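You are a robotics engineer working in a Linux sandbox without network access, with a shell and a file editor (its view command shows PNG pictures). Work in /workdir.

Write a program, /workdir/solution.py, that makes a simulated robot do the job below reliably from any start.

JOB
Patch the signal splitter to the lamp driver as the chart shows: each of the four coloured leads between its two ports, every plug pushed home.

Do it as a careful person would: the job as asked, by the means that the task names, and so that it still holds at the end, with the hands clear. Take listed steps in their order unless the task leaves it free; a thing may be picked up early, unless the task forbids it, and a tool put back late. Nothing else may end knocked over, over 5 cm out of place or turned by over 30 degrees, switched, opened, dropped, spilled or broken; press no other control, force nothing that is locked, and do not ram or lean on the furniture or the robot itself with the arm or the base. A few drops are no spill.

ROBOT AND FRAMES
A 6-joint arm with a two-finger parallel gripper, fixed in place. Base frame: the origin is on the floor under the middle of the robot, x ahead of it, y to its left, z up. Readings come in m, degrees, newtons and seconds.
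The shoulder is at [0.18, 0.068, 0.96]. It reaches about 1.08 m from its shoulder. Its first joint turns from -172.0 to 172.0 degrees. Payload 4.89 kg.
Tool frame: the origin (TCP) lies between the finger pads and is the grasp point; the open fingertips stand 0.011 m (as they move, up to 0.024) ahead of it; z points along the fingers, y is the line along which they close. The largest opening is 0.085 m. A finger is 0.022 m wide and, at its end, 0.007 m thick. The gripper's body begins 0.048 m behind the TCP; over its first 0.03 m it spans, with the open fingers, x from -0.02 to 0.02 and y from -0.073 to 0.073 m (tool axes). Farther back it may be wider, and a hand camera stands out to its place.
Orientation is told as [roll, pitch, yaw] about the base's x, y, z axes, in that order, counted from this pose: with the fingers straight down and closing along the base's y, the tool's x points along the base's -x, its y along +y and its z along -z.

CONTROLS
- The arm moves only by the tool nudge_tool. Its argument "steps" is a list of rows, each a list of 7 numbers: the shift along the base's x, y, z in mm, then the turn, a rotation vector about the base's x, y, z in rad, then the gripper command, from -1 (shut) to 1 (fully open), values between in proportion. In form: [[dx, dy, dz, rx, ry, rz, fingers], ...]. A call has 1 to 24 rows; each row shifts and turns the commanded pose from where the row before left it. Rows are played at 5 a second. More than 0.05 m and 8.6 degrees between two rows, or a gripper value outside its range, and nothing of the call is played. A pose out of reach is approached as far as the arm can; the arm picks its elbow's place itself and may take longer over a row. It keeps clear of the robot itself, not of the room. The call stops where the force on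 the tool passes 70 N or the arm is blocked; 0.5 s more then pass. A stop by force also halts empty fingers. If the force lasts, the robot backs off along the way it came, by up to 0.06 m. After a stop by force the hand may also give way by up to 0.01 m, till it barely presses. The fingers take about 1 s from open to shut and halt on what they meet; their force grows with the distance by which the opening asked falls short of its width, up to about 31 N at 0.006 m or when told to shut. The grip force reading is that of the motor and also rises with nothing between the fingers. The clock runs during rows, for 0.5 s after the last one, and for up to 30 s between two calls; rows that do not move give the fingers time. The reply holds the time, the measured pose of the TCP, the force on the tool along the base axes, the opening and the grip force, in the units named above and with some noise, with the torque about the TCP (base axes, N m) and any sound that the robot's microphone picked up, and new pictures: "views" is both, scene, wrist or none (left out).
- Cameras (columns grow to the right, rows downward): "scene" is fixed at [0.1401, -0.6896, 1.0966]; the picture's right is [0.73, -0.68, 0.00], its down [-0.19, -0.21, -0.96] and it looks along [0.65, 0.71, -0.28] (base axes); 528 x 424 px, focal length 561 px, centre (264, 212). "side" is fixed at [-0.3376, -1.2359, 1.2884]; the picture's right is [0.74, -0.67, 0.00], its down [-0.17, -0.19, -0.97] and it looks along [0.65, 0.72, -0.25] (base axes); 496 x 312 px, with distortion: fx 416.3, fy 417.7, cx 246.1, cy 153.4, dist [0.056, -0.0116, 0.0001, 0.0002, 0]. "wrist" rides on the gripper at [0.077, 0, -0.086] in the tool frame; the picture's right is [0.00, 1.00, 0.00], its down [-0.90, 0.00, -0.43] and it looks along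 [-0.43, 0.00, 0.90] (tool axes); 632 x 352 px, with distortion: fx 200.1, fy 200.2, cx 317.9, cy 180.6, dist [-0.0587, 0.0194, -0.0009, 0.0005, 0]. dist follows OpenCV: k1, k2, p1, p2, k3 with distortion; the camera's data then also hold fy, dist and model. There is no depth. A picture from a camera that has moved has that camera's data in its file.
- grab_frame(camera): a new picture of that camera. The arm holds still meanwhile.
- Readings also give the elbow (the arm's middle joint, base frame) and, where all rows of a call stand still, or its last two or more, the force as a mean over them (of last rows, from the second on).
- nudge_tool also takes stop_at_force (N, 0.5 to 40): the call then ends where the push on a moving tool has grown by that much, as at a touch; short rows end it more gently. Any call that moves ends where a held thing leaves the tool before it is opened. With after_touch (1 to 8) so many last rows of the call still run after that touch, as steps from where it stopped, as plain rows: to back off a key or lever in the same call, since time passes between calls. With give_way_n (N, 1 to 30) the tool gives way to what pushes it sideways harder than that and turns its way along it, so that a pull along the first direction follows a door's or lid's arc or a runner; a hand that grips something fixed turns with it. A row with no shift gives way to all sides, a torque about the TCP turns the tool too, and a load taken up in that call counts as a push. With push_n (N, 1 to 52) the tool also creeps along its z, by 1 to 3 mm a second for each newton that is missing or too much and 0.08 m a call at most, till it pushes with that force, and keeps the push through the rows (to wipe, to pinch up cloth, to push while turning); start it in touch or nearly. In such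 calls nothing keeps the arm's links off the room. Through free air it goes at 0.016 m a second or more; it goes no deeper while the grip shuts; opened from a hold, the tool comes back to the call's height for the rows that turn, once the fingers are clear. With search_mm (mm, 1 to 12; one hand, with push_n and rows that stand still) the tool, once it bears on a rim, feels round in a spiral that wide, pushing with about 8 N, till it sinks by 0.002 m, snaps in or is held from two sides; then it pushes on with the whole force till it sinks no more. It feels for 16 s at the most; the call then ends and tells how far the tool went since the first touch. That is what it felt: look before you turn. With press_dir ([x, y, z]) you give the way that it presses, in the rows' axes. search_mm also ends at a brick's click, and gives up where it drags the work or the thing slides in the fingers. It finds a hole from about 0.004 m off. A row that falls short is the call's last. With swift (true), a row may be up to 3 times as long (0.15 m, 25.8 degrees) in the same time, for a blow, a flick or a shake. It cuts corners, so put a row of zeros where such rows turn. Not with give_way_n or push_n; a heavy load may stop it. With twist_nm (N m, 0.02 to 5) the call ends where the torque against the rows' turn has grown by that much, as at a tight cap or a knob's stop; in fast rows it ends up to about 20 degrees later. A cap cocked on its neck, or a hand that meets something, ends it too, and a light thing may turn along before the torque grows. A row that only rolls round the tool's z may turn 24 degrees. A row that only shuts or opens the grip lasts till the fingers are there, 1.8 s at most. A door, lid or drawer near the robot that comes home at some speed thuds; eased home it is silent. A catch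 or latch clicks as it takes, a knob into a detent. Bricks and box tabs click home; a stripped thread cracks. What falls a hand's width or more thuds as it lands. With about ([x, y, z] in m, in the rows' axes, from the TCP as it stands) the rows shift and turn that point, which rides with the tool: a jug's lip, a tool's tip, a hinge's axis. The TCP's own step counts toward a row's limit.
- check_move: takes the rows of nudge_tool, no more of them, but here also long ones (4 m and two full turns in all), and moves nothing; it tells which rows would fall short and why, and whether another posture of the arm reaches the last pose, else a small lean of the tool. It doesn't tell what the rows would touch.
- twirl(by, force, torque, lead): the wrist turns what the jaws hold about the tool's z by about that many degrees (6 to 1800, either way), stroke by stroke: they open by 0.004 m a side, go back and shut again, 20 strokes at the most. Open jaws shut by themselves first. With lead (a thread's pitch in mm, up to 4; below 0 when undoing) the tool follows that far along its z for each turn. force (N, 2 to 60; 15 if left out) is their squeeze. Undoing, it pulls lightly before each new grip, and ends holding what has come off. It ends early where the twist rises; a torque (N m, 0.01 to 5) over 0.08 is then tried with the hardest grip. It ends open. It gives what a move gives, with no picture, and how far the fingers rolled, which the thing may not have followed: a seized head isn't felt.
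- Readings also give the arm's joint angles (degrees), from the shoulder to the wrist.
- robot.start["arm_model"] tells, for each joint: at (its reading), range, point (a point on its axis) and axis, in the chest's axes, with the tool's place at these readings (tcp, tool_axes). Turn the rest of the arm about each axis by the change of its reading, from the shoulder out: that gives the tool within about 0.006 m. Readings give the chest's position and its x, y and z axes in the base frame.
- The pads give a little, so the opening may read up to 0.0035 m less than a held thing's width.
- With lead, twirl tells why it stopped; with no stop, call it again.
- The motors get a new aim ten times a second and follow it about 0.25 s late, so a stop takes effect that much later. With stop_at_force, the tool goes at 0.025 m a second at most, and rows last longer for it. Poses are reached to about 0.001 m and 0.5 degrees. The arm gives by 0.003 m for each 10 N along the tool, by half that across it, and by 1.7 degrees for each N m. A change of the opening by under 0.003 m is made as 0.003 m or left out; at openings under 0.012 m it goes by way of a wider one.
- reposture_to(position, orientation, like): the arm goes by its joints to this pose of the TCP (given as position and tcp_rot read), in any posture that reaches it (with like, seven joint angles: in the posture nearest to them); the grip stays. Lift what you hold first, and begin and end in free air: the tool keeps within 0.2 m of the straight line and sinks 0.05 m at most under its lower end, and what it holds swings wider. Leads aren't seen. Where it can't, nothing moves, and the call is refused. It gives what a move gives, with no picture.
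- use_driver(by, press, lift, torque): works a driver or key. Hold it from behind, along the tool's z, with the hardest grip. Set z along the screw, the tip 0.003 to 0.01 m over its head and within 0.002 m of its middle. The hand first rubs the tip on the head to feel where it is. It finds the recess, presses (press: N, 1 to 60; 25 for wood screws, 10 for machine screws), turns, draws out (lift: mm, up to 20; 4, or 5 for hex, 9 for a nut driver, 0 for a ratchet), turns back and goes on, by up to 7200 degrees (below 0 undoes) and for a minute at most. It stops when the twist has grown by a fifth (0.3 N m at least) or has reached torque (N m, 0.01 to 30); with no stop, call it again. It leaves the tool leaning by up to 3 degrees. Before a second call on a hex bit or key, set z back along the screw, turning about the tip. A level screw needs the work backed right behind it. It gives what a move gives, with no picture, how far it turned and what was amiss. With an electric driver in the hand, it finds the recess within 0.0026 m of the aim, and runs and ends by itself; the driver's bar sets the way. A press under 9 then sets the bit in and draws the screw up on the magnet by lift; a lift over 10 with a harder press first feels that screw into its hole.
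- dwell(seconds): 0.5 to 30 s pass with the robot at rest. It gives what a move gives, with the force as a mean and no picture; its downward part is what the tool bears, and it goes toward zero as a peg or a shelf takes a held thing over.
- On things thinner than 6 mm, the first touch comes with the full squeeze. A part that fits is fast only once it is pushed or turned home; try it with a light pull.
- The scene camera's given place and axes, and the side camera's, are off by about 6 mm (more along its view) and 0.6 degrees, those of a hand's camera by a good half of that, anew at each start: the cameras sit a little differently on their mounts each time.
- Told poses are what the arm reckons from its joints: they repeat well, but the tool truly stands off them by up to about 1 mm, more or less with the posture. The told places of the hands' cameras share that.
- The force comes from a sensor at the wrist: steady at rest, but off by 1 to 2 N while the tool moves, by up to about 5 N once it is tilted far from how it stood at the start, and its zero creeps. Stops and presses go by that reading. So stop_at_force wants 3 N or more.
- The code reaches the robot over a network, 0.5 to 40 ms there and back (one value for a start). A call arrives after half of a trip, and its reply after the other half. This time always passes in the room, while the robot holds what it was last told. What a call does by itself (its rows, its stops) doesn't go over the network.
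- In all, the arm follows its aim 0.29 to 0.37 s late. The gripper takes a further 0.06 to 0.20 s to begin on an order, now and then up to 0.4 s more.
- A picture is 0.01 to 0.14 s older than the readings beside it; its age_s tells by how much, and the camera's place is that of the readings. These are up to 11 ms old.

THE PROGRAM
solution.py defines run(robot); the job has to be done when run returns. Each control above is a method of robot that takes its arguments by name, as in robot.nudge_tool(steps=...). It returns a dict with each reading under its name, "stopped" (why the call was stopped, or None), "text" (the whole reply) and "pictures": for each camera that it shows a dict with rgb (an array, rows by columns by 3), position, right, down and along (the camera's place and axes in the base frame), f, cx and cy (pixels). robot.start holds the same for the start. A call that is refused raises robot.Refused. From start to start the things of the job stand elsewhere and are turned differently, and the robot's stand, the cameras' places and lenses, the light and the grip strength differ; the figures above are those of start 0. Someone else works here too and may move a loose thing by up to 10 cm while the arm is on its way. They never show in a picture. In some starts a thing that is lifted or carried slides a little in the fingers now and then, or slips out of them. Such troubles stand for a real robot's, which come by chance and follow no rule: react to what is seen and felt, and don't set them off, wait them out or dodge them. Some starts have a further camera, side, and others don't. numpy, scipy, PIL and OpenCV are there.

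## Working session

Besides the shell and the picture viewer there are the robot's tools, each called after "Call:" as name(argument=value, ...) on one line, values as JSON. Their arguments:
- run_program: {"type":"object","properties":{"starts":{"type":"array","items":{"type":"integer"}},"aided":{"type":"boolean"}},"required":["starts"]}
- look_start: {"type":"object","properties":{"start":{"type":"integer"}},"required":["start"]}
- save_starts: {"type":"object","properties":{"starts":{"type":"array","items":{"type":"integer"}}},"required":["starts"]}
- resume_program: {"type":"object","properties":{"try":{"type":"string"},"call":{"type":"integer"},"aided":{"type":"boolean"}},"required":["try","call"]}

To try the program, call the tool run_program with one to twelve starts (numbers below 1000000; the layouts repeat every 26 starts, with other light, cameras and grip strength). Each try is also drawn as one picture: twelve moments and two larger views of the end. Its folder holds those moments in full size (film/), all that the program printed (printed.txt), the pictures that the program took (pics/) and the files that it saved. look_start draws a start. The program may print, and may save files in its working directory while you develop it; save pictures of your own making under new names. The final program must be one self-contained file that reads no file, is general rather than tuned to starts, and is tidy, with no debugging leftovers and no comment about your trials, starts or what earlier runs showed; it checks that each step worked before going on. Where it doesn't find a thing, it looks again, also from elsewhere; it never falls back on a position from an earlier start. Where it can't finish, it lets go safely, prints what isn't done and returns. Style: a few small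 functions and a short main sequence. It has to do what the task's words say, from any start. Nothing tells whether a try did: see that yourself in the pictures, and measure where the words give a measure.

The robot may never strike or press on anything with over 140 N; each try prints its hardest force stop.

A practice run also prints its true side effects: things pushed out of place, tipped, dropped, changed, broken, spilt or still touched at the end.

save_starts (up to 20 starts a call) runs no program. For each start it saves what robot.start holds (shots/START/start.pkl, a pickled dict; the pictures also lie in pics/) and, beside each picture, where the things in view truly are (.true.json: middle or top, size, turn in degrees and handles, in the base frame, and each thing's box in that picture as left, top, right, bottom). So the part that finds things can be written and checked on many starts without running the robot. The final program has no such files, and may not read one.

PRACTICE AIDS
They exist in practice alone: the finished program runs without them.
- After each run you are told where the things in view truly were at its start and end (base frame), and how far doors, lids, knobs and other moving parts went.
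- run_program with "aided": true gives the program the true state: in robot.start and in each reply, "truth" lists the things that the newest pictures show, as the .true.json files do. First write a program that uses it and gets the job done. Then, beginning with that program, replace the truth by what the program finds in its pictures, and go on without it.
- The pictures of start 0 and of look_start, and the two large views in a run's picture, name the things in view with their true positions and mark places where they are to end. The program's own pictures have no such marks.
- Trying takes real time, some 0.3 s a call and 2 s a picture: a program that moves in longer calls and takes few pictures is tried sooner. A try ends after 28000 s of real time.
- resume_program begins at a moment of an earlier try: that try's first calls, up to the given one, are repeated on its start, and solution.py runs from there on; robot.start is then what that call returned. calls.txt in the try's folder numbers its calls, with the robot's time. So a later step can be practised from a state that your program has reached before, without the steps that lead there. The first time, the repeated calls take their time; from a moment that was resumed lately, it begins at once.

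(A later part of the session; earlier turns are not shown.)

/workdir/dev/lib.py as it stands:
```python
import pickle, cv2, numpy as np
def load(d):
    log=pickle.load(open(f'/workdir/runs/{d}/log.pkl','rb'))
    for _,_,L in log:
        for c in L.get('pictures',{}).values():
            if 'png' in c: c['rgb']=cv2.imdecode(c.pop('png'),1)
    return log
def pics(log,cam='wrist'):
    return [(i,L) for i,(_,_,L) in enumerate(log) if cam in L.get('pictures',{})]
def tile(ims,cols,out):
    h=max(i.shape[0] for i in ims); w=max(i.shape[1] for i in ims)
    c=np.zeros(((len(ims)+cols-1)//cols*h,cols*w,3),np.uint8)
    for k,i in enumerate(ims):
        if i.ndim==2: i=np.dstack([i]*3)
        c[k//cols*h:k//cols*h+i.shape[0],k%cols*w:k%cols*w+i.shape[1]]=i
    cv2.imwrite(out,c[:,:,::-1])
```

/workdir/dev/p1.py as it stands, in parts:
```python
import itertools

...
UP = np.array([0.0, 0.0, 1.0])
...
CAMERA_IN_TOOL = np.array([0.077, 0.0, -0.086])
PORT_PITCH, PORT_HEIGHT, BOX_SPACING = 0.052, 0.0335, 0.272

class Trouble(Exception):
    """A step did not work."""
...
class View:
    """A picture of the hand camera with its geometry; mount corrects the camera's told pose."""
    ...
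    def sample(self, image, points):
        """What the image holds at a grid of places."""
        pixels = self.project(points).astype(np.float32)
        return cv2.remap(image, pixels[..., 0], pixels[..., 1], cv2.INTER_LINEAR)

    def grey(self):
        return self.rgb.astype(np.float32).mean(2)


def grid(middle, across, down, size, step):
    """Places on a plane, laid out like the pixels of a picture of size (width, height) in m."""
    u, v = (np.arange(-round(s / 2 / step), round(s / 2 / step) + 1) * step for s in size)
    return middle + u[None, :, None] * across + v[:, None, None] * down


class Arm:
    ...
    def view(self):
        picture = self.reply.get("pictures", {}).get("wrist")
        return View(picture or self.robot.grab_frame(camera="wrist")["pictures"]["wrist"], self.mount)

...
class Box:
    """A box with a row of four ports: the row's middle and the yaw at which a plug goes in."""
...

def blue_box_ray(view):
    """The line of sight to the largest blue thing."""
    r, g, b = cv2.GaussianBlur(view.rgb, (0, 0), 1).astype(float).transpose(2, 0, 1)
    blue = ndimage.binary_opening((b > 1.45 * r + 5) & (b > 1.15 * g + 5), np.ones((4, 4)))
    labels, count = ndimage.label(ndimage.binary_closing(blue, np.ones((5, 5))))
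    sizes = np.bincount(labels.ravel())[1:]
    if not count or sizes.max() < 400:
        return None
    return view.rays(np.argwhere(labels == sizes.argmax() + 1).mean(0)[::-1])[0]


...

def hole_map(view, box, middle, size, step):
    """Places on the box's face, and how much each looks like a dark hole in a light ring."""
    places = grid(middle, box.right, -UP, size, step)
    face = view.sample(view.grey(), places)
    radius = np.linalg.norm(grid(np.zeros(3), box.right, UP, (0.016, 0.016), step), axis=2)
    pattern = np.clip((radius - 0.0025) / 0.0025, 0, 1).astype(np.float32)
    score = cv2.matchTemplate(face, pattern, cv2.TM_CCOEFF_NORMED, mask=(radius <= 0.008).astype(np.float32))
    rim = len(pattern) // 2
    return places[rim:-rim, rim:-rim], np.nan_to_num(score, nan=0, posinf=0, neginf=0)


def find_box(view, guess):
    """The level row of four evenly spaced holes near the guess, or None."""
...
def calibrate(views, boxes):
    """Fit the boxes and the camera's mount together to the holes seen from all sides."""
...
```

View /workdir/v/a.png

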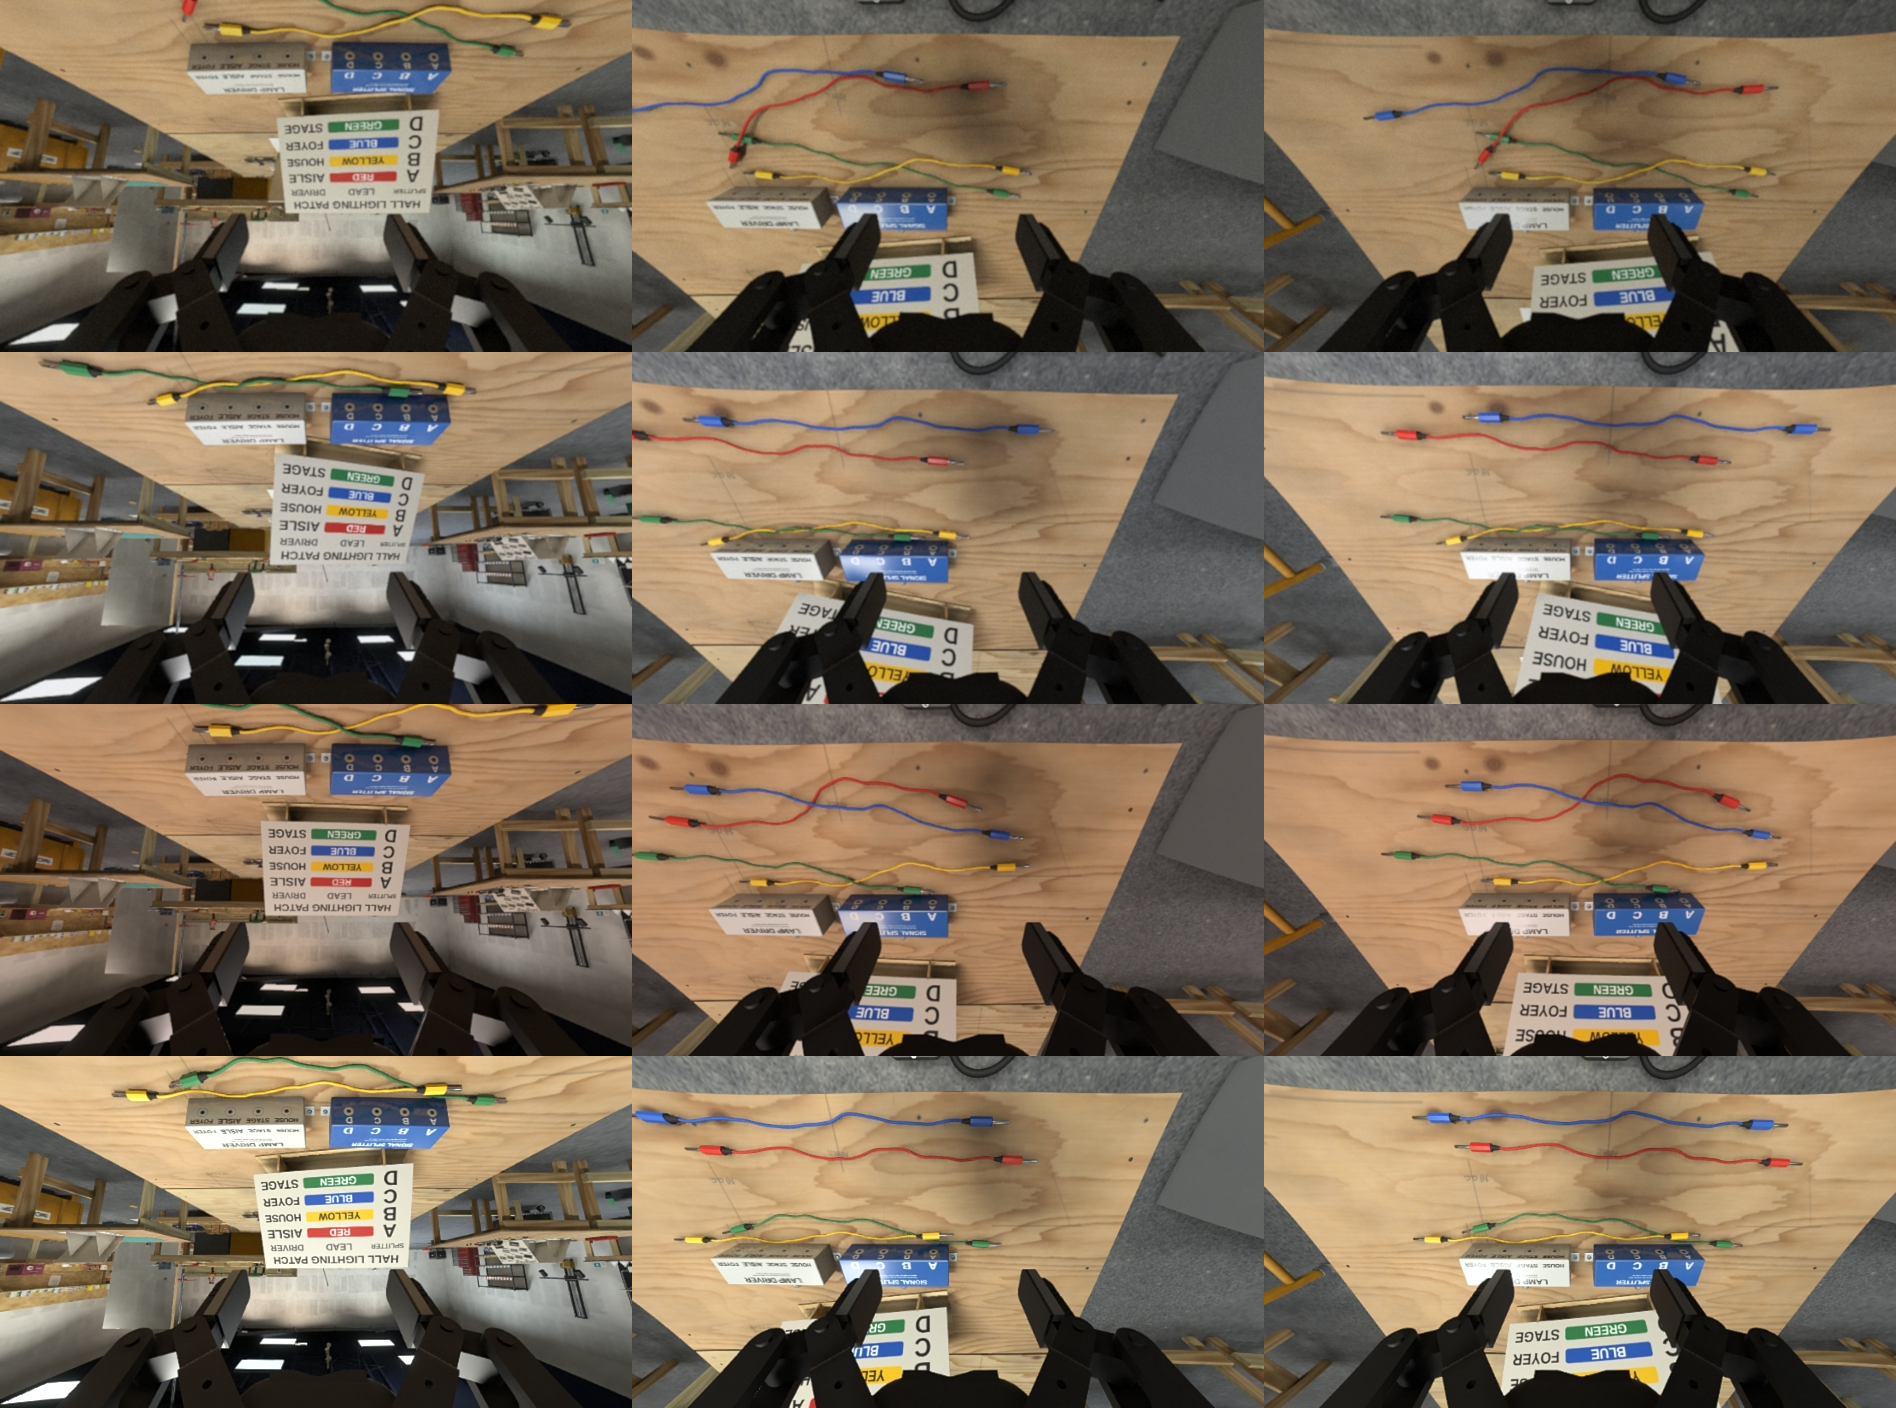

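```bash
cd /workdir; python3 - <<'E'
s=open('dev/p1.py').read()
s=s.replace("PORT_PITCH, PORT_HEIGHT, BOX_SPACING = 0.052, 0.0335, 0.272","""PORT_PITCH, PORT_HEIGHT = 0.052, 0.0335
BOX_WIDTH, BOX_DEPTH, BOX_HEIGHT, BOX_SPACING = 0.216, 0.066, 0.060, 0.270
# Tints as (log red/green, log green/blue), counted from the tint of the bench's wood.
TINTS = {"red": (0.8, -0.1), "yellow": (0.0, 0.8), "green": (-0.68, 0.13), "blue": (-0.54, -0.76)}
PLAIN_TINTS = [(0.0, 0.0), (-0.17, -0.25), (0.1, 0.08)]""")
s=s.replace('''    def grey(self):
        return self.rgb.astype(np.float32).mean(2)
''','''    @functools.cached_property
    def grey(self):
        return self.rgb.astype(np.float32).mean(2)

    @functools.cached_property
    def layers(self):
        """How much each pixel looks like each lead's colour, like wood, and like black."""
        logs = np.log(cv2.GaussianBlur(self.rgb.astype(np.float32), (0, 0), 0.6) + 14)
        tint = logs[..., :2] - logs[..., 1:]
        wooden = (np.abs(tint - (0.2, 0.28)) < 0.17).all(2) & (self.grey > 60)
        if wooden.sum() < 500:
            raise Trouble("the bench is not in view")
        tint -= np.median(tint[wooden], 0)
        far = np.array([np.linalg.norm(tint - t, axis=2) for t in [*TINTS.values(), *PLAIN_TINTS]])
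        layers = {name: np.clip(0.5 + 1.5 * (np.delete(far, k, 0).min(0) - far[k]), 0, 1)
                  for k, name in enumerate(TINTS)}
        layers["wood"] = far[4] < 0.16
        layers["black"] = np.clip(2 - 3.3 * self.grey / np.median(self.grey[wooden]), 0, 1)
        layers["black"] *= 1 - sum(layers[name] for name in TINTS).clip(0, 1)
        return {name: layer.astype(np.float32) for name, layer in layers.items()}
''')
s=s.replace("view.grey()","view.grey").replace("import itertools","import functools\nimport itertools")
a=s.index("def blue_box_ray"); b=s.index("def hole_map")
s=s[:a]+'''def blobs(mask, gap, core):
    """Pixel lists (column, row) of a mask's thick patches, the largest first."""
    closed = cv2.morphologyEx(mask.astype(np.uint8), cv2.MORPH_CLOSE, np.ones((gap, gap)))
    labels, _ = ndimage.label(ndimage.binary_opening(ndimage.binary_fill_holes(closed), np.ones((core, core))))
    sizes = np.bincount(labels.ravel())[1:]
    return [np.argwhere(labels == k + 1)[:, ::-1] for k in np.argsort(-sizes)[:5] if sizes[k] > 100]


def guess_splitter(view):
    """The largest blue thing, placed at the distance at which it is as wide as the splitter."""
    patches = blobs(view.layers["blue"] > 0.3, 3, 7)
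    if not patches:
        return None
    rays = view.rays(patches[0])
    sight = rays.mean(0) / np.linalg.norm(rays.mean(0))
    sideways = rays[:, 1] / (rays[:, [0, 2]] @ sight[[0, 2]])
    distance = BOX_WIDTH / np.ptp(np.percentile(sideways, [0.3, 99.7]))
    return Box(view.eye + sight * distance - 0.015 * UP, 0.0)


'''+s[b:]
open('dev/p1.py','w').write(s)
E
cat > dev/p2.py <<'E'


def word_shape(patch):
    """The ink of a patch (ink high), cut to its bounds and brought to a standard size."""
    ink = np.clip((patch - np.median(patch)) / (np.percentile(patch, 98) - np.median(patch) + 1), 0, 1)
    rows, columns = np.nonzero(ink > 0.45)
    if len(rows) < 10:
        raise Trouble("a label is blank")
    (top, foot), (left, right) = (np.percentile(v, [0.5, 99.5]).astype(int) for v in (rows, columns))
    shape = cv2.resize(ink[top:foot + 1, left:right + 1], (60, 16), interpolation=cv2.INTER_AREA)
    shape = cv2.GaussianBlur(shape, (0, 0), 1.2)
    return (shape - shape.mean()).ravel() / (shape.std() * shape.size ** 0.5 + 1e-6)


def port_labels(view, box, ink):
    """The labels over a box's ports; ink is 1 for light print and -1 for dark."""
    patches = [grid(port + 0.0178 * UP, box.right, -UP, (0.05, 0.0145), 0.0005) for port in box.ports]
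    return np.array([word_shape(ink * view.sample(view.grey, patch)) for patch in patches])


def chart_bars(view, box):
    """The chart's colours from the top down, and the map from (along a bar, row) to the face's plane."""
    def bar_ends(pixels):
        rays = view.rays(pixels)
        hits = view.eye + rays * ((box.middle - view.eye) @ box.inward / (rays @ box.inward))[:, None]
        flat = (hits - box.middle) @ np.array([box.right, -UP]).T
        along = np.linalg.eigh(np.cov(flat.T))[1][:, 1]
        reach = np.percentile((flat - flat.mean(0)) @ (along * np.sign(along[0])), [1, 99])
        return flat.mean(0) + np.outer(reach, along * np.sign(along[0]))

    found = [[(name, bar_ends(b)) for b in blobs(view.layers[name] > 0.5, 3, 3)] for name in TINTS]
    model, best = np.array([(x, row) for row in range(4) for x in (0, 1)], float), (0.12, None, None)
    for bars in itertools.product(*found):
        bars = sorted(bars, key=lambda bar: bar[1][:, 1].mean())
        ends = np.vstack([bar[1] for bar in bars])
        lengths = np.linalg.norm(ends[1::2] - ends[::2], axis=1)
        if ends[:, 1].max() < 0 and lengths.max() < 1.3 * lengths.min():
            mapping = cv2.findHomography(model, ends)[0]
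            error = np.abs(cv2.perspectiveTransform(model[None], mapping)[0] - ends).max() / lengths.mean()
            if error < best[0] and np.ptp(ends[:, 1]) < 2 * lengths.mean():
                best = error, [bar[0] for bar in bars], mapping
    if best[1] is None:
        raise Trouble("the chart was not found")
    return best[1:]


def read_chart(view, box, labels):
    """For each colour, the numbers of its splitter port and its driver port."""
    colours, mapping = chart_bars(view, box)
    columns = []
    for names, (left, right) in zip(labels, [(-0.4, -0.06), (1.05, 1.78)]):
        words = []
        for row in range(4):
            patch = np.dstack(np.meshgrid(np.arange(left, right, 0.008), row + np.linspace(-0.47, 0.47, 34)))
            flat = cv2.perspectiveTransform(patch, mapping)
            words.append(word_shape(-view.sample(view.grey, box.middle + flat @ np.array([box.right, -UP]))))
        likeness = np.array(words) @ names.T
        ranked = sorted((likeness[range(4), order].sum(), order) for order in itertools.permutations(range(4)))
        DEBUG.append((round(ranked[-1][0],2), round(ranked[-1][0] - ranked[-2][0],2), words, names))
        if ranked[-1][0] < 2.0 or ranked[-1][0] - ranked[-2][0] < 0.15:
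            raise Trouble("the chart could not be read")
        columns.append(ranked[-1][1])
    return dict(zip(colours, zip(*columns)))
DEBUG=[]
E
cat > m.py <<'E'
import sys; sys.path.insert(0,'dev')
from lib import *
exec(open('dev/p1.py').read()+open('dev/p2.py').read())
np.set_printoptions(precision=3,suppress=True,linewidth=200)
ims=[]
for s in range(12):
    log=load(f'007_start{s}')
    V=[View(L['pictures']['wrist']) for _,_,L in log]
    print(s,guess_splitter(V[1]).middle,guess_splitter(V[2]).middle,end=' ')
    if len(log)<10: print(); continue
    g=guess_splitter(V[3]); sp=find_box(V[3],g); d=find_box(V[4],Box(sp.middle+sp.right*BOX_SPACING,sp.yaw))
    boxes,mount=calibrate(V[3:13],[sp,d]); V=[View(v.picture,mount) for v in V]
    print(g.middle,boxes[0].middle)
    lab=[port_labels(V[10],boxes[0],1),port_labels(V[5],boxes[1],-1)]
    try: print(read_chart(V[13],boxes[0],lab),[x[:2] for x in DEBUG[-2:]])
    except Trouble as e: print(e,[x[:2] for x in DEBUG[-2:]])
    im=np.hstack([np.vstack([w.reshape(16,60) for w in ws]) for x in DEBUG[-2:] for ws in x[2:]])
    ims.append(cv2.resize(np.clip(im*1500+100,0,255).astype(np.uint8),None,fx=2,fy=2))
    print('   chart',[ (np.array(t['centre'])-boxes[0].middle,t['yaw']) for L in log for t in L[2].get('truth',[]) if 'chart' in t['name']][:1])
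tile(ims,2,'v/a.png')
E
python3 m.py
```

```text
0 [0.901 0.108 0.743] [0.844 0.064 0.78 ] 
1 [0.728 0.183 0.774] [0.639 0.073 0.857] [0.73  0.189 0.754] [0.72  0.185 0.753]
the chart was not found []Traceback (most recent call last):
  File "/workdir/m.py", line 17, in <module>
    im=np.hstack([np.vstack([w.reshape(16,60) for w in ws]) for x in DEBUG[-2:] for ws in x[2:]])
    return _nx.concatenate(arrs, 1, dtype=dtype, casting=casting)
           ~~~~~~~~~~~~~~~^^^^^^^^^^^^^^^^^^^^^^^^^^^^^^^^^^^^^^^
ValueError: need at least one array to concatenate
```

View /workdir/v/a.png

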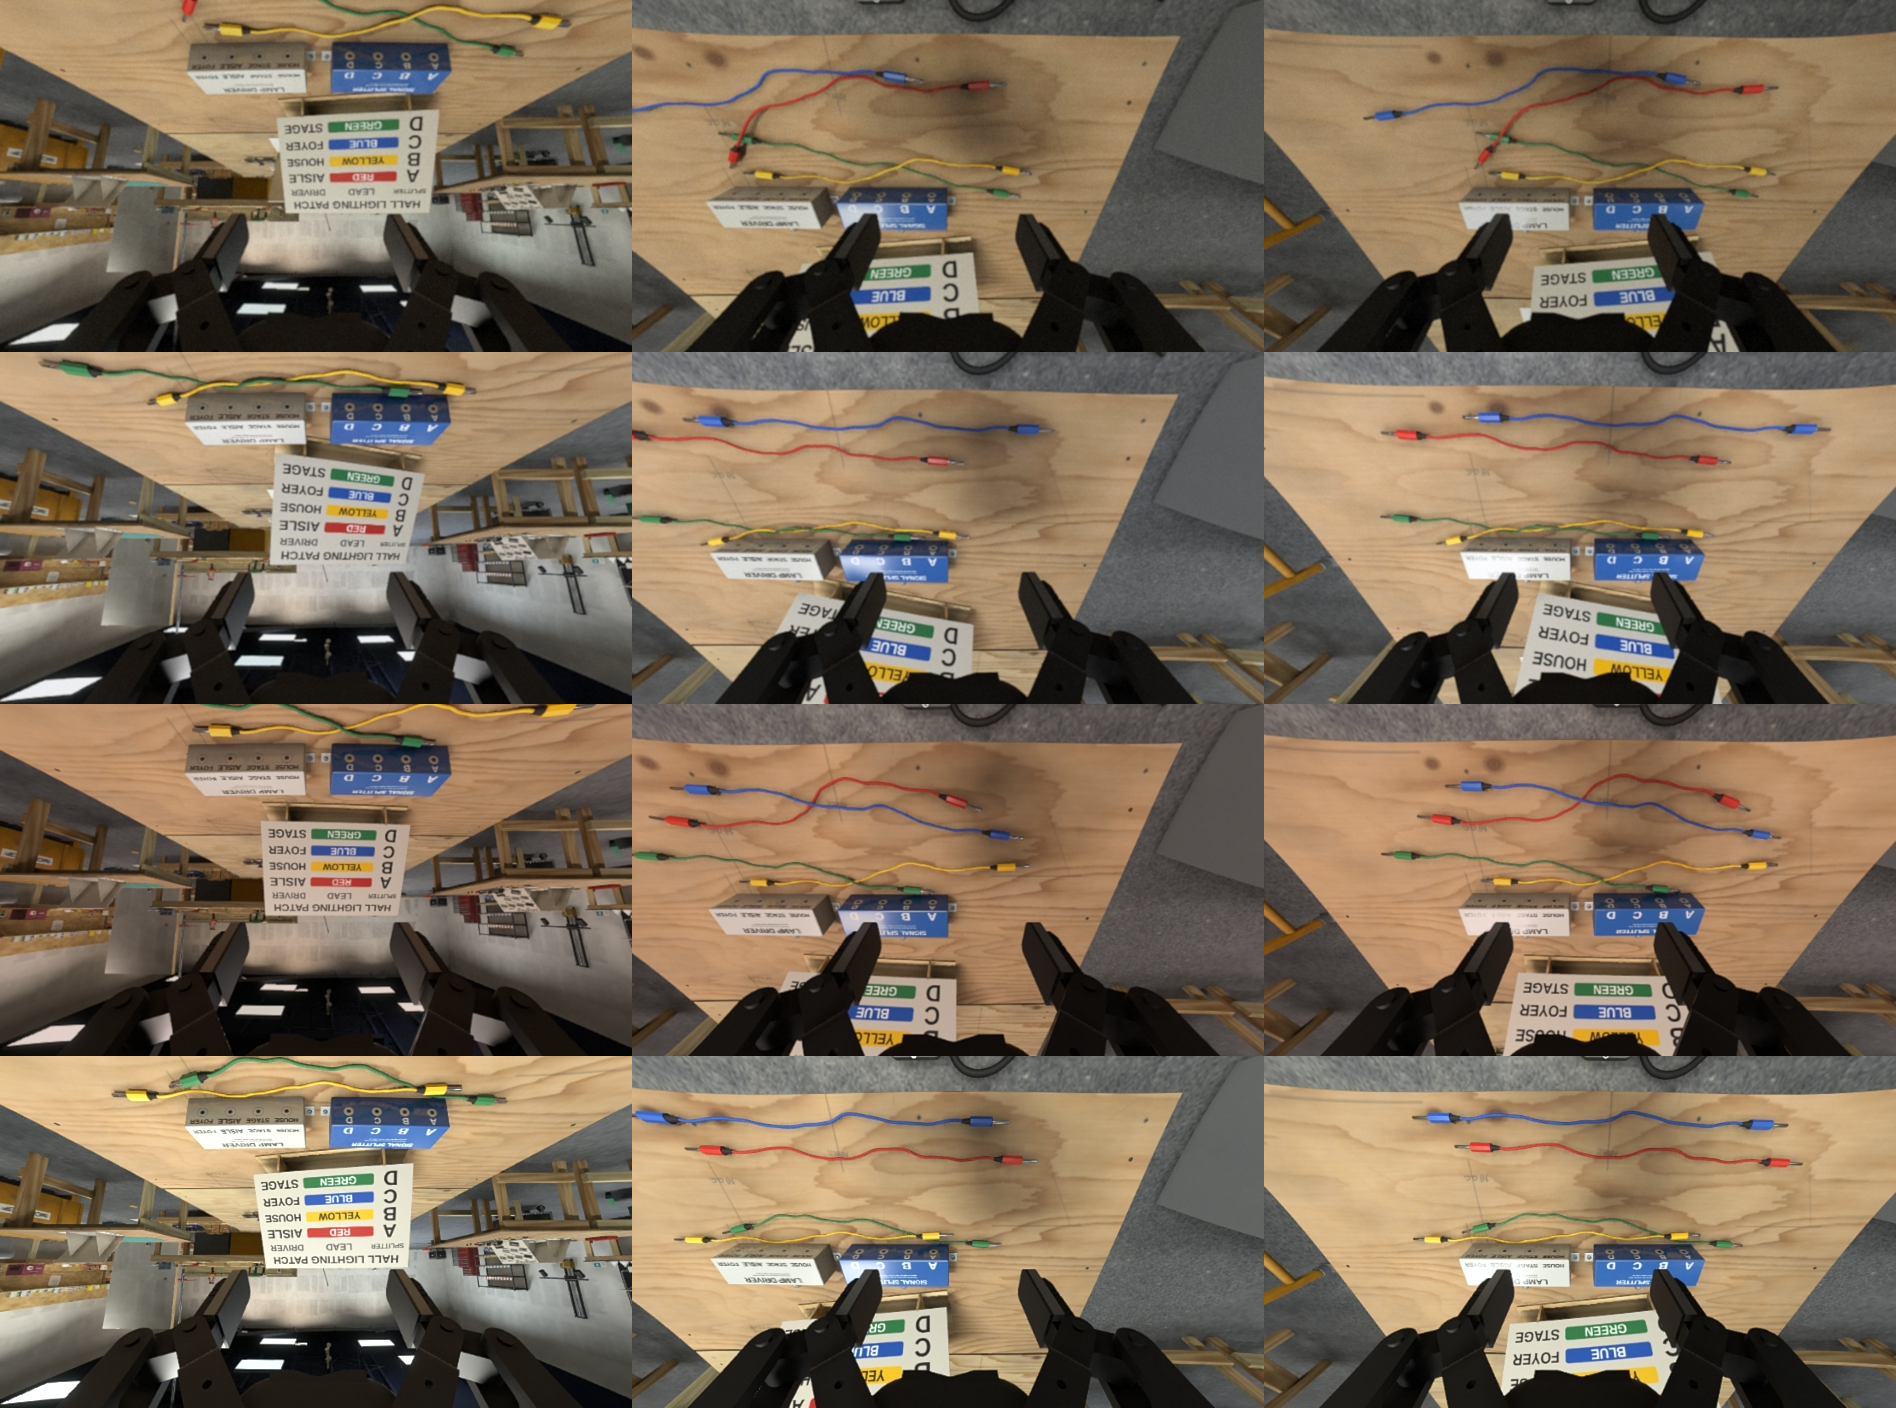

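```bash
cd /workdir && ls && cat dev/p1.py && cat dev/p2.py
```

```text
dev
m.py
pics
runs
shots
solution.py
start0
v
import functools
import itertools

import cv2
import numpy as np
from scipy import ndimage
from scipy.optimize import least_squares, linear_sum_assignment
from scipy.spatial.transform import Rotation

UP = np.array([0.0, 0.0, 1.0])
TOOL_DOWN = np.diag([-1.0, 1.0, -1.0])
CAMERA_IN_TOOL = np.array([0.077, 0.0, -0.086])
PORT_PITCH, PORT_HEIGHT = 0.052, 0.0335
BOX_WIDTH, BOX_DEPTH, BOX_HEIGHT, BOX_SPACING = 0.216, 0.066, 0.060, 0.270
# Tints as (log red/green, log green/blue), counted from the tint of the bench's wood.
TINTS = {"red": (0.8, -0.1), "yellow": (0.0, 0.8), "green": (-0.68, 0.13), "blue": (-0.54, -0.76)}
PLAIN_TINTS = [(0.0, 0.0), (-0.17, -0.25), (0.1, 0.08)]


class Trouble(Exception):
    """A step did not work."""


def heading(yaw):
    """The level unit vector at this yaw (degrees)."""
    return np.array([np.cos(np.radians(yaw)), np.sin(np.radians(yaw)), 0.0])


def yaw_of(vector):
    return np.degrees(np.arctan2(vector[1], vector[0]))


def attitude(yaw, lean=0.0, roll=0.0):
    """Tool axes facing yaw; lean swings the fingers ahead, roll swings them to the left."""
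    return Rotation.from_euler("xyz", [roll, -lean, yaw], degrees=True).as_matrix() @ TOOL_DOWN


class View:
    """A picture of the hand camera with its geometry; mount corrects the camera's told pose."""

    def __init__(self, picture, mount=np.zeros(6)):
        self.picture, self.rgb = picture, picture["rgb"]
        told = np.array([picture["right"], picture["down"], picture["along"]])
        self.axes = Rotation.from_rotvec(mount[3:]).as_matrix() @ told
        self.eye = np.array(picture["position"]) + mount[:3] @ told
        self.focal = np.array([picture["f"], picture.get("fy", picture["f"])])
        self.centre = np.array([picture["cx"], picture["cy"]])
        self.dist = np.array(picture.get("dist", np.zeros(5)), float)

    def project(self, points):
        q = (np.asarray(points) - self.eye) @ self.axes.T
        depth = np.maximum(q[..., 2], 1e-3)
        x, y = q[..., 0] / depth, q[..., 1] / depth
        k1, k2, p1, p2, k3 = self.dist
        r = np.minimum(x * x + y * y, 9.0)
        s = 1 + r * (k1 + r * (k2 + r * k3))
        bent = [x * s + 2 * p1 * x * y + p2 * (r + 2 * x * x), y * s + p1 * (r + 2 * y * y) + 2 * p2 * x * y]
        return np.stack(bent, -1) * self.focal + self.centre

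    def rays(self, pixels):
        flat = (np.reshape(pixels, (-1, 1, 2)) - self.centre) / self.focal
        flat = cv2.undistortPointsIter(flat, np.eye(3), self.dist, None, None, (3, 30, 1e-9))[:, 0]
        rays = np.c_[flat, np.ones(len(flat))] @ self.axes
        return rays / np.linalg.norm(rays, axis=1, keepdims=True)

    def sample(self, image, points):
        """What the image holds at a grid of places."""
        pixels = self.project(points).astype(np.float32)
        return cv2.remap(image, pixels[..., 0], pixels[..., 1], cv2.INTER_LINEAR)

    def grey(self):
        return self.rgb.astype(np.float32).mean(2)

    def layers(self):
        """How much each pixel looks like each lead's colour, like wood, and like black."""
        logs = np.log(cv2.GaussianBlur(self.rgb.astype(np.float32), (0, 0), 0.6) + 14)
        tint = logs[..., :2] - logs[..., 1:]
        wooden = (np.abs(tint - (0.2, 0.28)) < 0.17).all(2) & (self.grey > 60)
        if wooden.sum() < 500:
            raise Trouble("the bench is not in view")
        tint -= np.median(tint[wooden], 0)
        far = np.array([np.linalg.norm(tint - t, axis=2) for t in [*TINTS.values(), *PLAIN_TINTS]])
        layers = {name: np.clip(0.5 + 1.5 * (np.delete(far, k, 0).min(0) - far[k]), 0, 1)
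                  for k, name in enumerate(TINTS)}
        layers["wood"] = far[4] < 0.16
        layers["black"] = np.clip(2 - 3.3 * self.grey / np.median(self.grey[wooden]), 0, 1)
        layers["black"] *= 1 - sum(layers[name] for name in TINTS).clip(0, 1)
        return {name: layer.astype(np.float32) for name, layer in layers.items()}


def grid(middle, across, down, size, step):
    """Places on a plane, laid out like the pixels of a picture of size (width, height) in m."""
    u, v = (np.arange(-round(s / 2 / step), round(s / 2 / step) + 1) * step for s in size)
    return middle + u[None, :, None] * across + v[:, None, None] * down


class Arm:
    """Moves to absolute poses and keeps the latest readings."""

    def __init__(self, robot):
        self.robot, self.reply = robot, robot.start
        self.grip, self.mount = 1.0, np.zeros(6)

    @property
    def place(self):
        return np.array(self.reply["position"])

    @property
    def axes(self):
        return Rotation.from_euler("xyz", self.reply["tcp_rot"], degrees=True).as_matrix() @ TOOL_DOWN

    def play(self, rows, **options):
        """Play rows of shift (m) and turn (rad); false if they were stopped."""
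        steps = [[*(1000 * float(v) for v in r[:3]), *map(float, r[3:]), self.grip] for r in rows]
        while steps:
            now, steps = steps[:24], steps[24:]
            extra = {k: v for k, v in options.items() if k != "views" or not steps}
            self.reply = self.robot.nudge_tool(steps=now, **extra)
            if self.reply["stopped"]:
                return False
        return True

    def move(self, place, axes=None, step=0.04, rest=0, **options):
        turn = np.zeros(3) if axes is None else Rotation.from_matrix(axes @ self.axes.T).as_rotvec()
        shift = np.asarray(place) - self.place
        count = int(max(np.linalg.norm(shift) / step, np.linalg.norm(turn) / 0.14)) + 1
        return self.play([np.r_[shift, turn] / count] * count + [np.zeros(6)] * rest, **options)

    def view(self):
        picture = self.reply.get("pictures", {}).get("wrist")
        return View(picture or self.robot.grab_frame(camera="wrist")["pictures"]["wrist"], self.mount)

    def look(self, target, distance, yaw, slope):
        """A picture of the target, taken facing yaw and slope degrees off straight down."""
        axes = attitude(yaw, slope - 12)
        sight = heading(yaw) * np.sin(np.radians(slope)) - UP * np.cos(np.radians(slope))
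        self.move(target - distance * sight - axes @ CAMERA_IN_TOOL, axes, rest=2, views="wrist")
        return self.view()


class Box:
    """A box with a row of four ports: the row's middle and the yaw at which a plug goes in."""

    def __init__(self, middle, yaw):
        self.middle, self.yaw = np.array(middle), yaw
        self.inward, self.right = heading(yaw), heading(yaw - 90)
        self.ports = self.middle + np.outer(np.arange(4) - 1.5, self.right) * PORT_PITCH


def blobs(mask, gap, core):
    """Pixel lists (column, row) of a mask's thick patches, the largest first."""
    closed = cv2.morphologyEx(mask.astype(np.uint8), cv2.MORPH_CLOSE, np.ones((gap, gap)))
    labels, _ = ndimage.label(ndimage.binary_opening(ndimage.binary_fill_holes(closed), np.ones((core, core))))
    sizes = np.bincount(labels.ravel())[1:]
    return [np.argwhere(labels == k + 1)[:, ::-1] for k in np.argsort(-sizes)[:5] if sizes[k] > 100]


def guess_splitter(view):
    """The largest blue thing, placed at the distance at which it is as wide as the splitter."""
    patches = blobs(view.layers["blue"] > 0.3, 3, 7)
    if not patches:
        return None
    rays = view.rays(patches[0])
    sight = rays.mean(0) / np.linalg.norm(rays.mean(0))
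    sideways = rays[:, 1] / (rays[:, [0, 2]] @ sight[[0, 2]])
    distance = BOX_WIDTH / np.ptp(np.percentile(sideways, [0.3, 99.7]))
    return Box(view.eye + sight * distance - 0.015 * UP, 0.0)


def hole_map(view, box, middle, size, step):
    """Places on the box's face, and how much each looks like a dark hole in a light ring."""
    places = grid(middle, box.right, -UP, size, step)
    face = view.sample(view.grey, places)
    radius = np.linalg.norm(grid(np.zeros(3), box.right, UP, (0.016, 0.016), step), axis=2)
    pattern = np.clip((radius - 0.0025) / 0.0025, 0, 1).astype(np.float32)
    score = cv2.matchTemplate(face, pattern, cv2.TM_CCOEFF_NORMED, mask=(radius <= 0.008).astype(np.float32))
    rim = len(pattern) // 2
    return places[rim:-rim, rim:-rim], np.nan_to_num(score, nan=0, posinf=0, neginf=0)


def find_box(view, guess):
    """The level row of four evenly spaced holes near the guess, or None."""
    places, score = hole_map(view, guess, guess.middle, (0.32, 0.16), 0.001)
    peaks = (score == ndimage.maximum_filter(score, 9)) & (score > 0.5)
    order = np.argsort(-score[peaks])[:40]
    rays, scores = places[peaks][order] - view.eye, score[peaks][order]
    level, best = rays / -rays[:, 2:], (2.6, None)
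    for i, j in itertools.permutations(range(len(level)), 2):
        span = level[j] - level[i]
        if span @ guess.right < 0.9 * np.linalg.norm(span):
            continue
        spots = view.eye + level * 3 * PORT_PITCH / np.linalg.norm(span)
        box = Box((spots[i] + spots[j]) / 2, yaw_of(span) + 90)
        gaps = np.linalg.norm(spots[None] - box.ports[:, None], axis=2)
        total = scores[gaps.argmin(1)].sum()
        if gaps.min(1).max() < 0.004 and np.linalg.norm(box.middle - guess.middle) < 0.09 and total > best[0]:
            best = total, box
    return best[1]


def hole_pixel(view, box, port):
    """Where exactly a port shows in the picture, or None if it doesn't."""
    places, score = hole_map(view, box, port, (0.03, 0.03), 0.0005)
    i, j = np.unravel_index(score.argmax(), score.shape)
    if score[i, j] < 0.75 or not (0 < i < len(score) - 1 and 0 < j < len(score) - 1):
        return None
    weights = np.maximum(score - score[i, j] + 0.15, 0)
    return view.project(np.tensordot(weights, places, 2) / weights.sum())


def calibrate(views, boxes):
    """Fit the boxes and the camera's mount together to the holes seen from all sides."""
    def unpack(x):
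        return [Box(x[k:k + 3], x[k + 3]) for k in (6, 10)]

    def misfit(x):
        fitted, posed = unpack(x), [View(view.picture, x[:6]) for view in views]
        errors = [(posed[v].project(fitted[b].ports[k]) - pixel) / 0.25 for v, b, k, pixel in seen]
        return np.r_[np.ravel(errors), x[:3] / 0.003, x[3:6] / 0.006]

    x = np.r_[np.zeros(6), boxes[0].middle, boxes[0].yaw, boxes[1].middle, boxes[1].yaw]
    for _ in range(3):
        seen = [(v, b, k, hole_pixel(View(view.picture, x[:6]), box, box.ports[k]))
                for v, view in enumerate(views) for b, box in enumerate(unpack(x)) for k in range(4)]
        seen = [s for s in seen if s[3] is not None]
        if min(sum(s[1] == b for s in seen) for b in (0, 1)) < 8:
            raise Trouble("the ports were not seen well enough")
        x = least_squares(misfit, x, loss="soft_l1", x_scale=np.r_[[0.001] * 9, 1, [0.001] * 3, 1]).x
    return unpack(x), x[:6]


def word_shape(patch):
    """The ink of a patch (ink high), cut to its bounds and brought to a standard size."""
    ink = np.clip((patch - np.median(patch)) / (np.percentile(patch, 98) - np.median(patch) + 1), 0, 1)
    rows, columns = np.nonzero(ink > 0.45)
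    if len(rows) < 10:
        raise Trouble("a label is blank")
    (top, foot), (left, right) = (np.percentile(v, [0.5, 99.5]).astype(int) for v in (rows, columns))
    shape = cv2.resize(ink[top:foot + 1, left:right + 1], (60, 16), interpolation=cv2.INTER_AREA)
    shape = cv2.GaussianBlur(shape, (0, 0), 1.2)
    return (shape - shape.mean()).ravel() / (shape.std() * shape.size ** 0.5 + 1e-6)


def port_labels(view, box, ink):
    """The labels over a box's ports; ink is 1 for light print and -1 for dark."""
    patches = [grid(port + 0.0178 * UP, box.right, -UP, (0.05, 0.0145), 0.0005) for port in box.ports]
    return np.array([word_shape(ink * view.sample(view.grey, patch)) for patch in patches])


def chart_bars(view, box):
    """The chart's colours from the top down, and the map from (along a bar, row) to the face's plane."""
    def bar_ends(pixels):
        rays = view.rays(pixels)
        hits = view.eye + rays * ((box.middle - view.eye) @ box.inward / (rays @ box.inward))[:, None]
        flat = (hits - box.middle) @ np.array([box.right, -UP]).T
        along = np.linalg.eigh(np.cov(flat.T))[1][:, 1]
        reach = np.percentile((flat - flat.mean(0)) @ (along * np.sign(along[0])), [1, 99])
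        return flat.mean(0) + np.outer(reach, along * np.sign(along[0]))

    found = [[(name, bar_ends(b)) for b in blobs(view.layers[name] > 0.5, 3, 3)] for name in TINTS]
    model, best = np.array([(x, row) for row in range(4) for x in (0, 1)], float), (0.12, None, None)
    for bars in itertools.product(*found):
        bars = sorted(bars, key=lambda bar: bar[1][:, 1].mean())
        ends = np.vstack([bar[1] for bar in bars])
        lengths = np.linalg.norm(ends[1::2] - ends[::2], axis=1)
        if ends[:, 1].max() < 0 and lengths.max() < 1.3 * lengths.min():
            mapping = cv2.findHomography(model, ends)[0]
            error = np.abs(cv2.perspectiveTransform(model[None], mapping)[0] - ends).max() / lengths.mean()
            if error < best[0] and np.ptp(ends[:, 1]) < 2 * lengths.mean():
                best = error, [bar[0] for bar in bars], mapping
    if best[1] is None:
        raise Trouble("the chart was not found")
    return best[1:]


def read_chart(view, box, labels):
    """For each colour, the numbers of its splitter port and its driver port."""
    colours, mapping = chart_bars(view, box)
    columns = []
    for names, (left, right) in zip(labels, [(-0.4, -0.06), (1.05, 1.78)]):
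        words = []
        for row in range(4):
            patch = np.dstack(np.meshgrid(np.arange(left, right, 0.008), row + np.linspace(-0.47, 0.47, 34)))
            flat = cv2.perspectiveTransform(patch, mapping)
            words.append(word_shape(-view.sample(view.grey, box.middle + flat @ np.array([box.right, -UP]))))
        likeness = np.array(words) @ names.T
        ranked = sorted((likeness[range(4), order].sum(), order) for order in itertools.permutations(range(4)))
        DEBUG.append((round(ranked[-1][0],2), round(ranked[-1][0] - ranked[-2][0],2), words, names))
        if ranked[-1][0] < 2.0 or ranked[-1][0] - ranked[-2][0] < 0.15:
            raise Trouble("the chart could not be read")
        columns.append(ranked[-1][1])
    return dict(zip(colours, zip(*columns)))
DEBUG=[]
```

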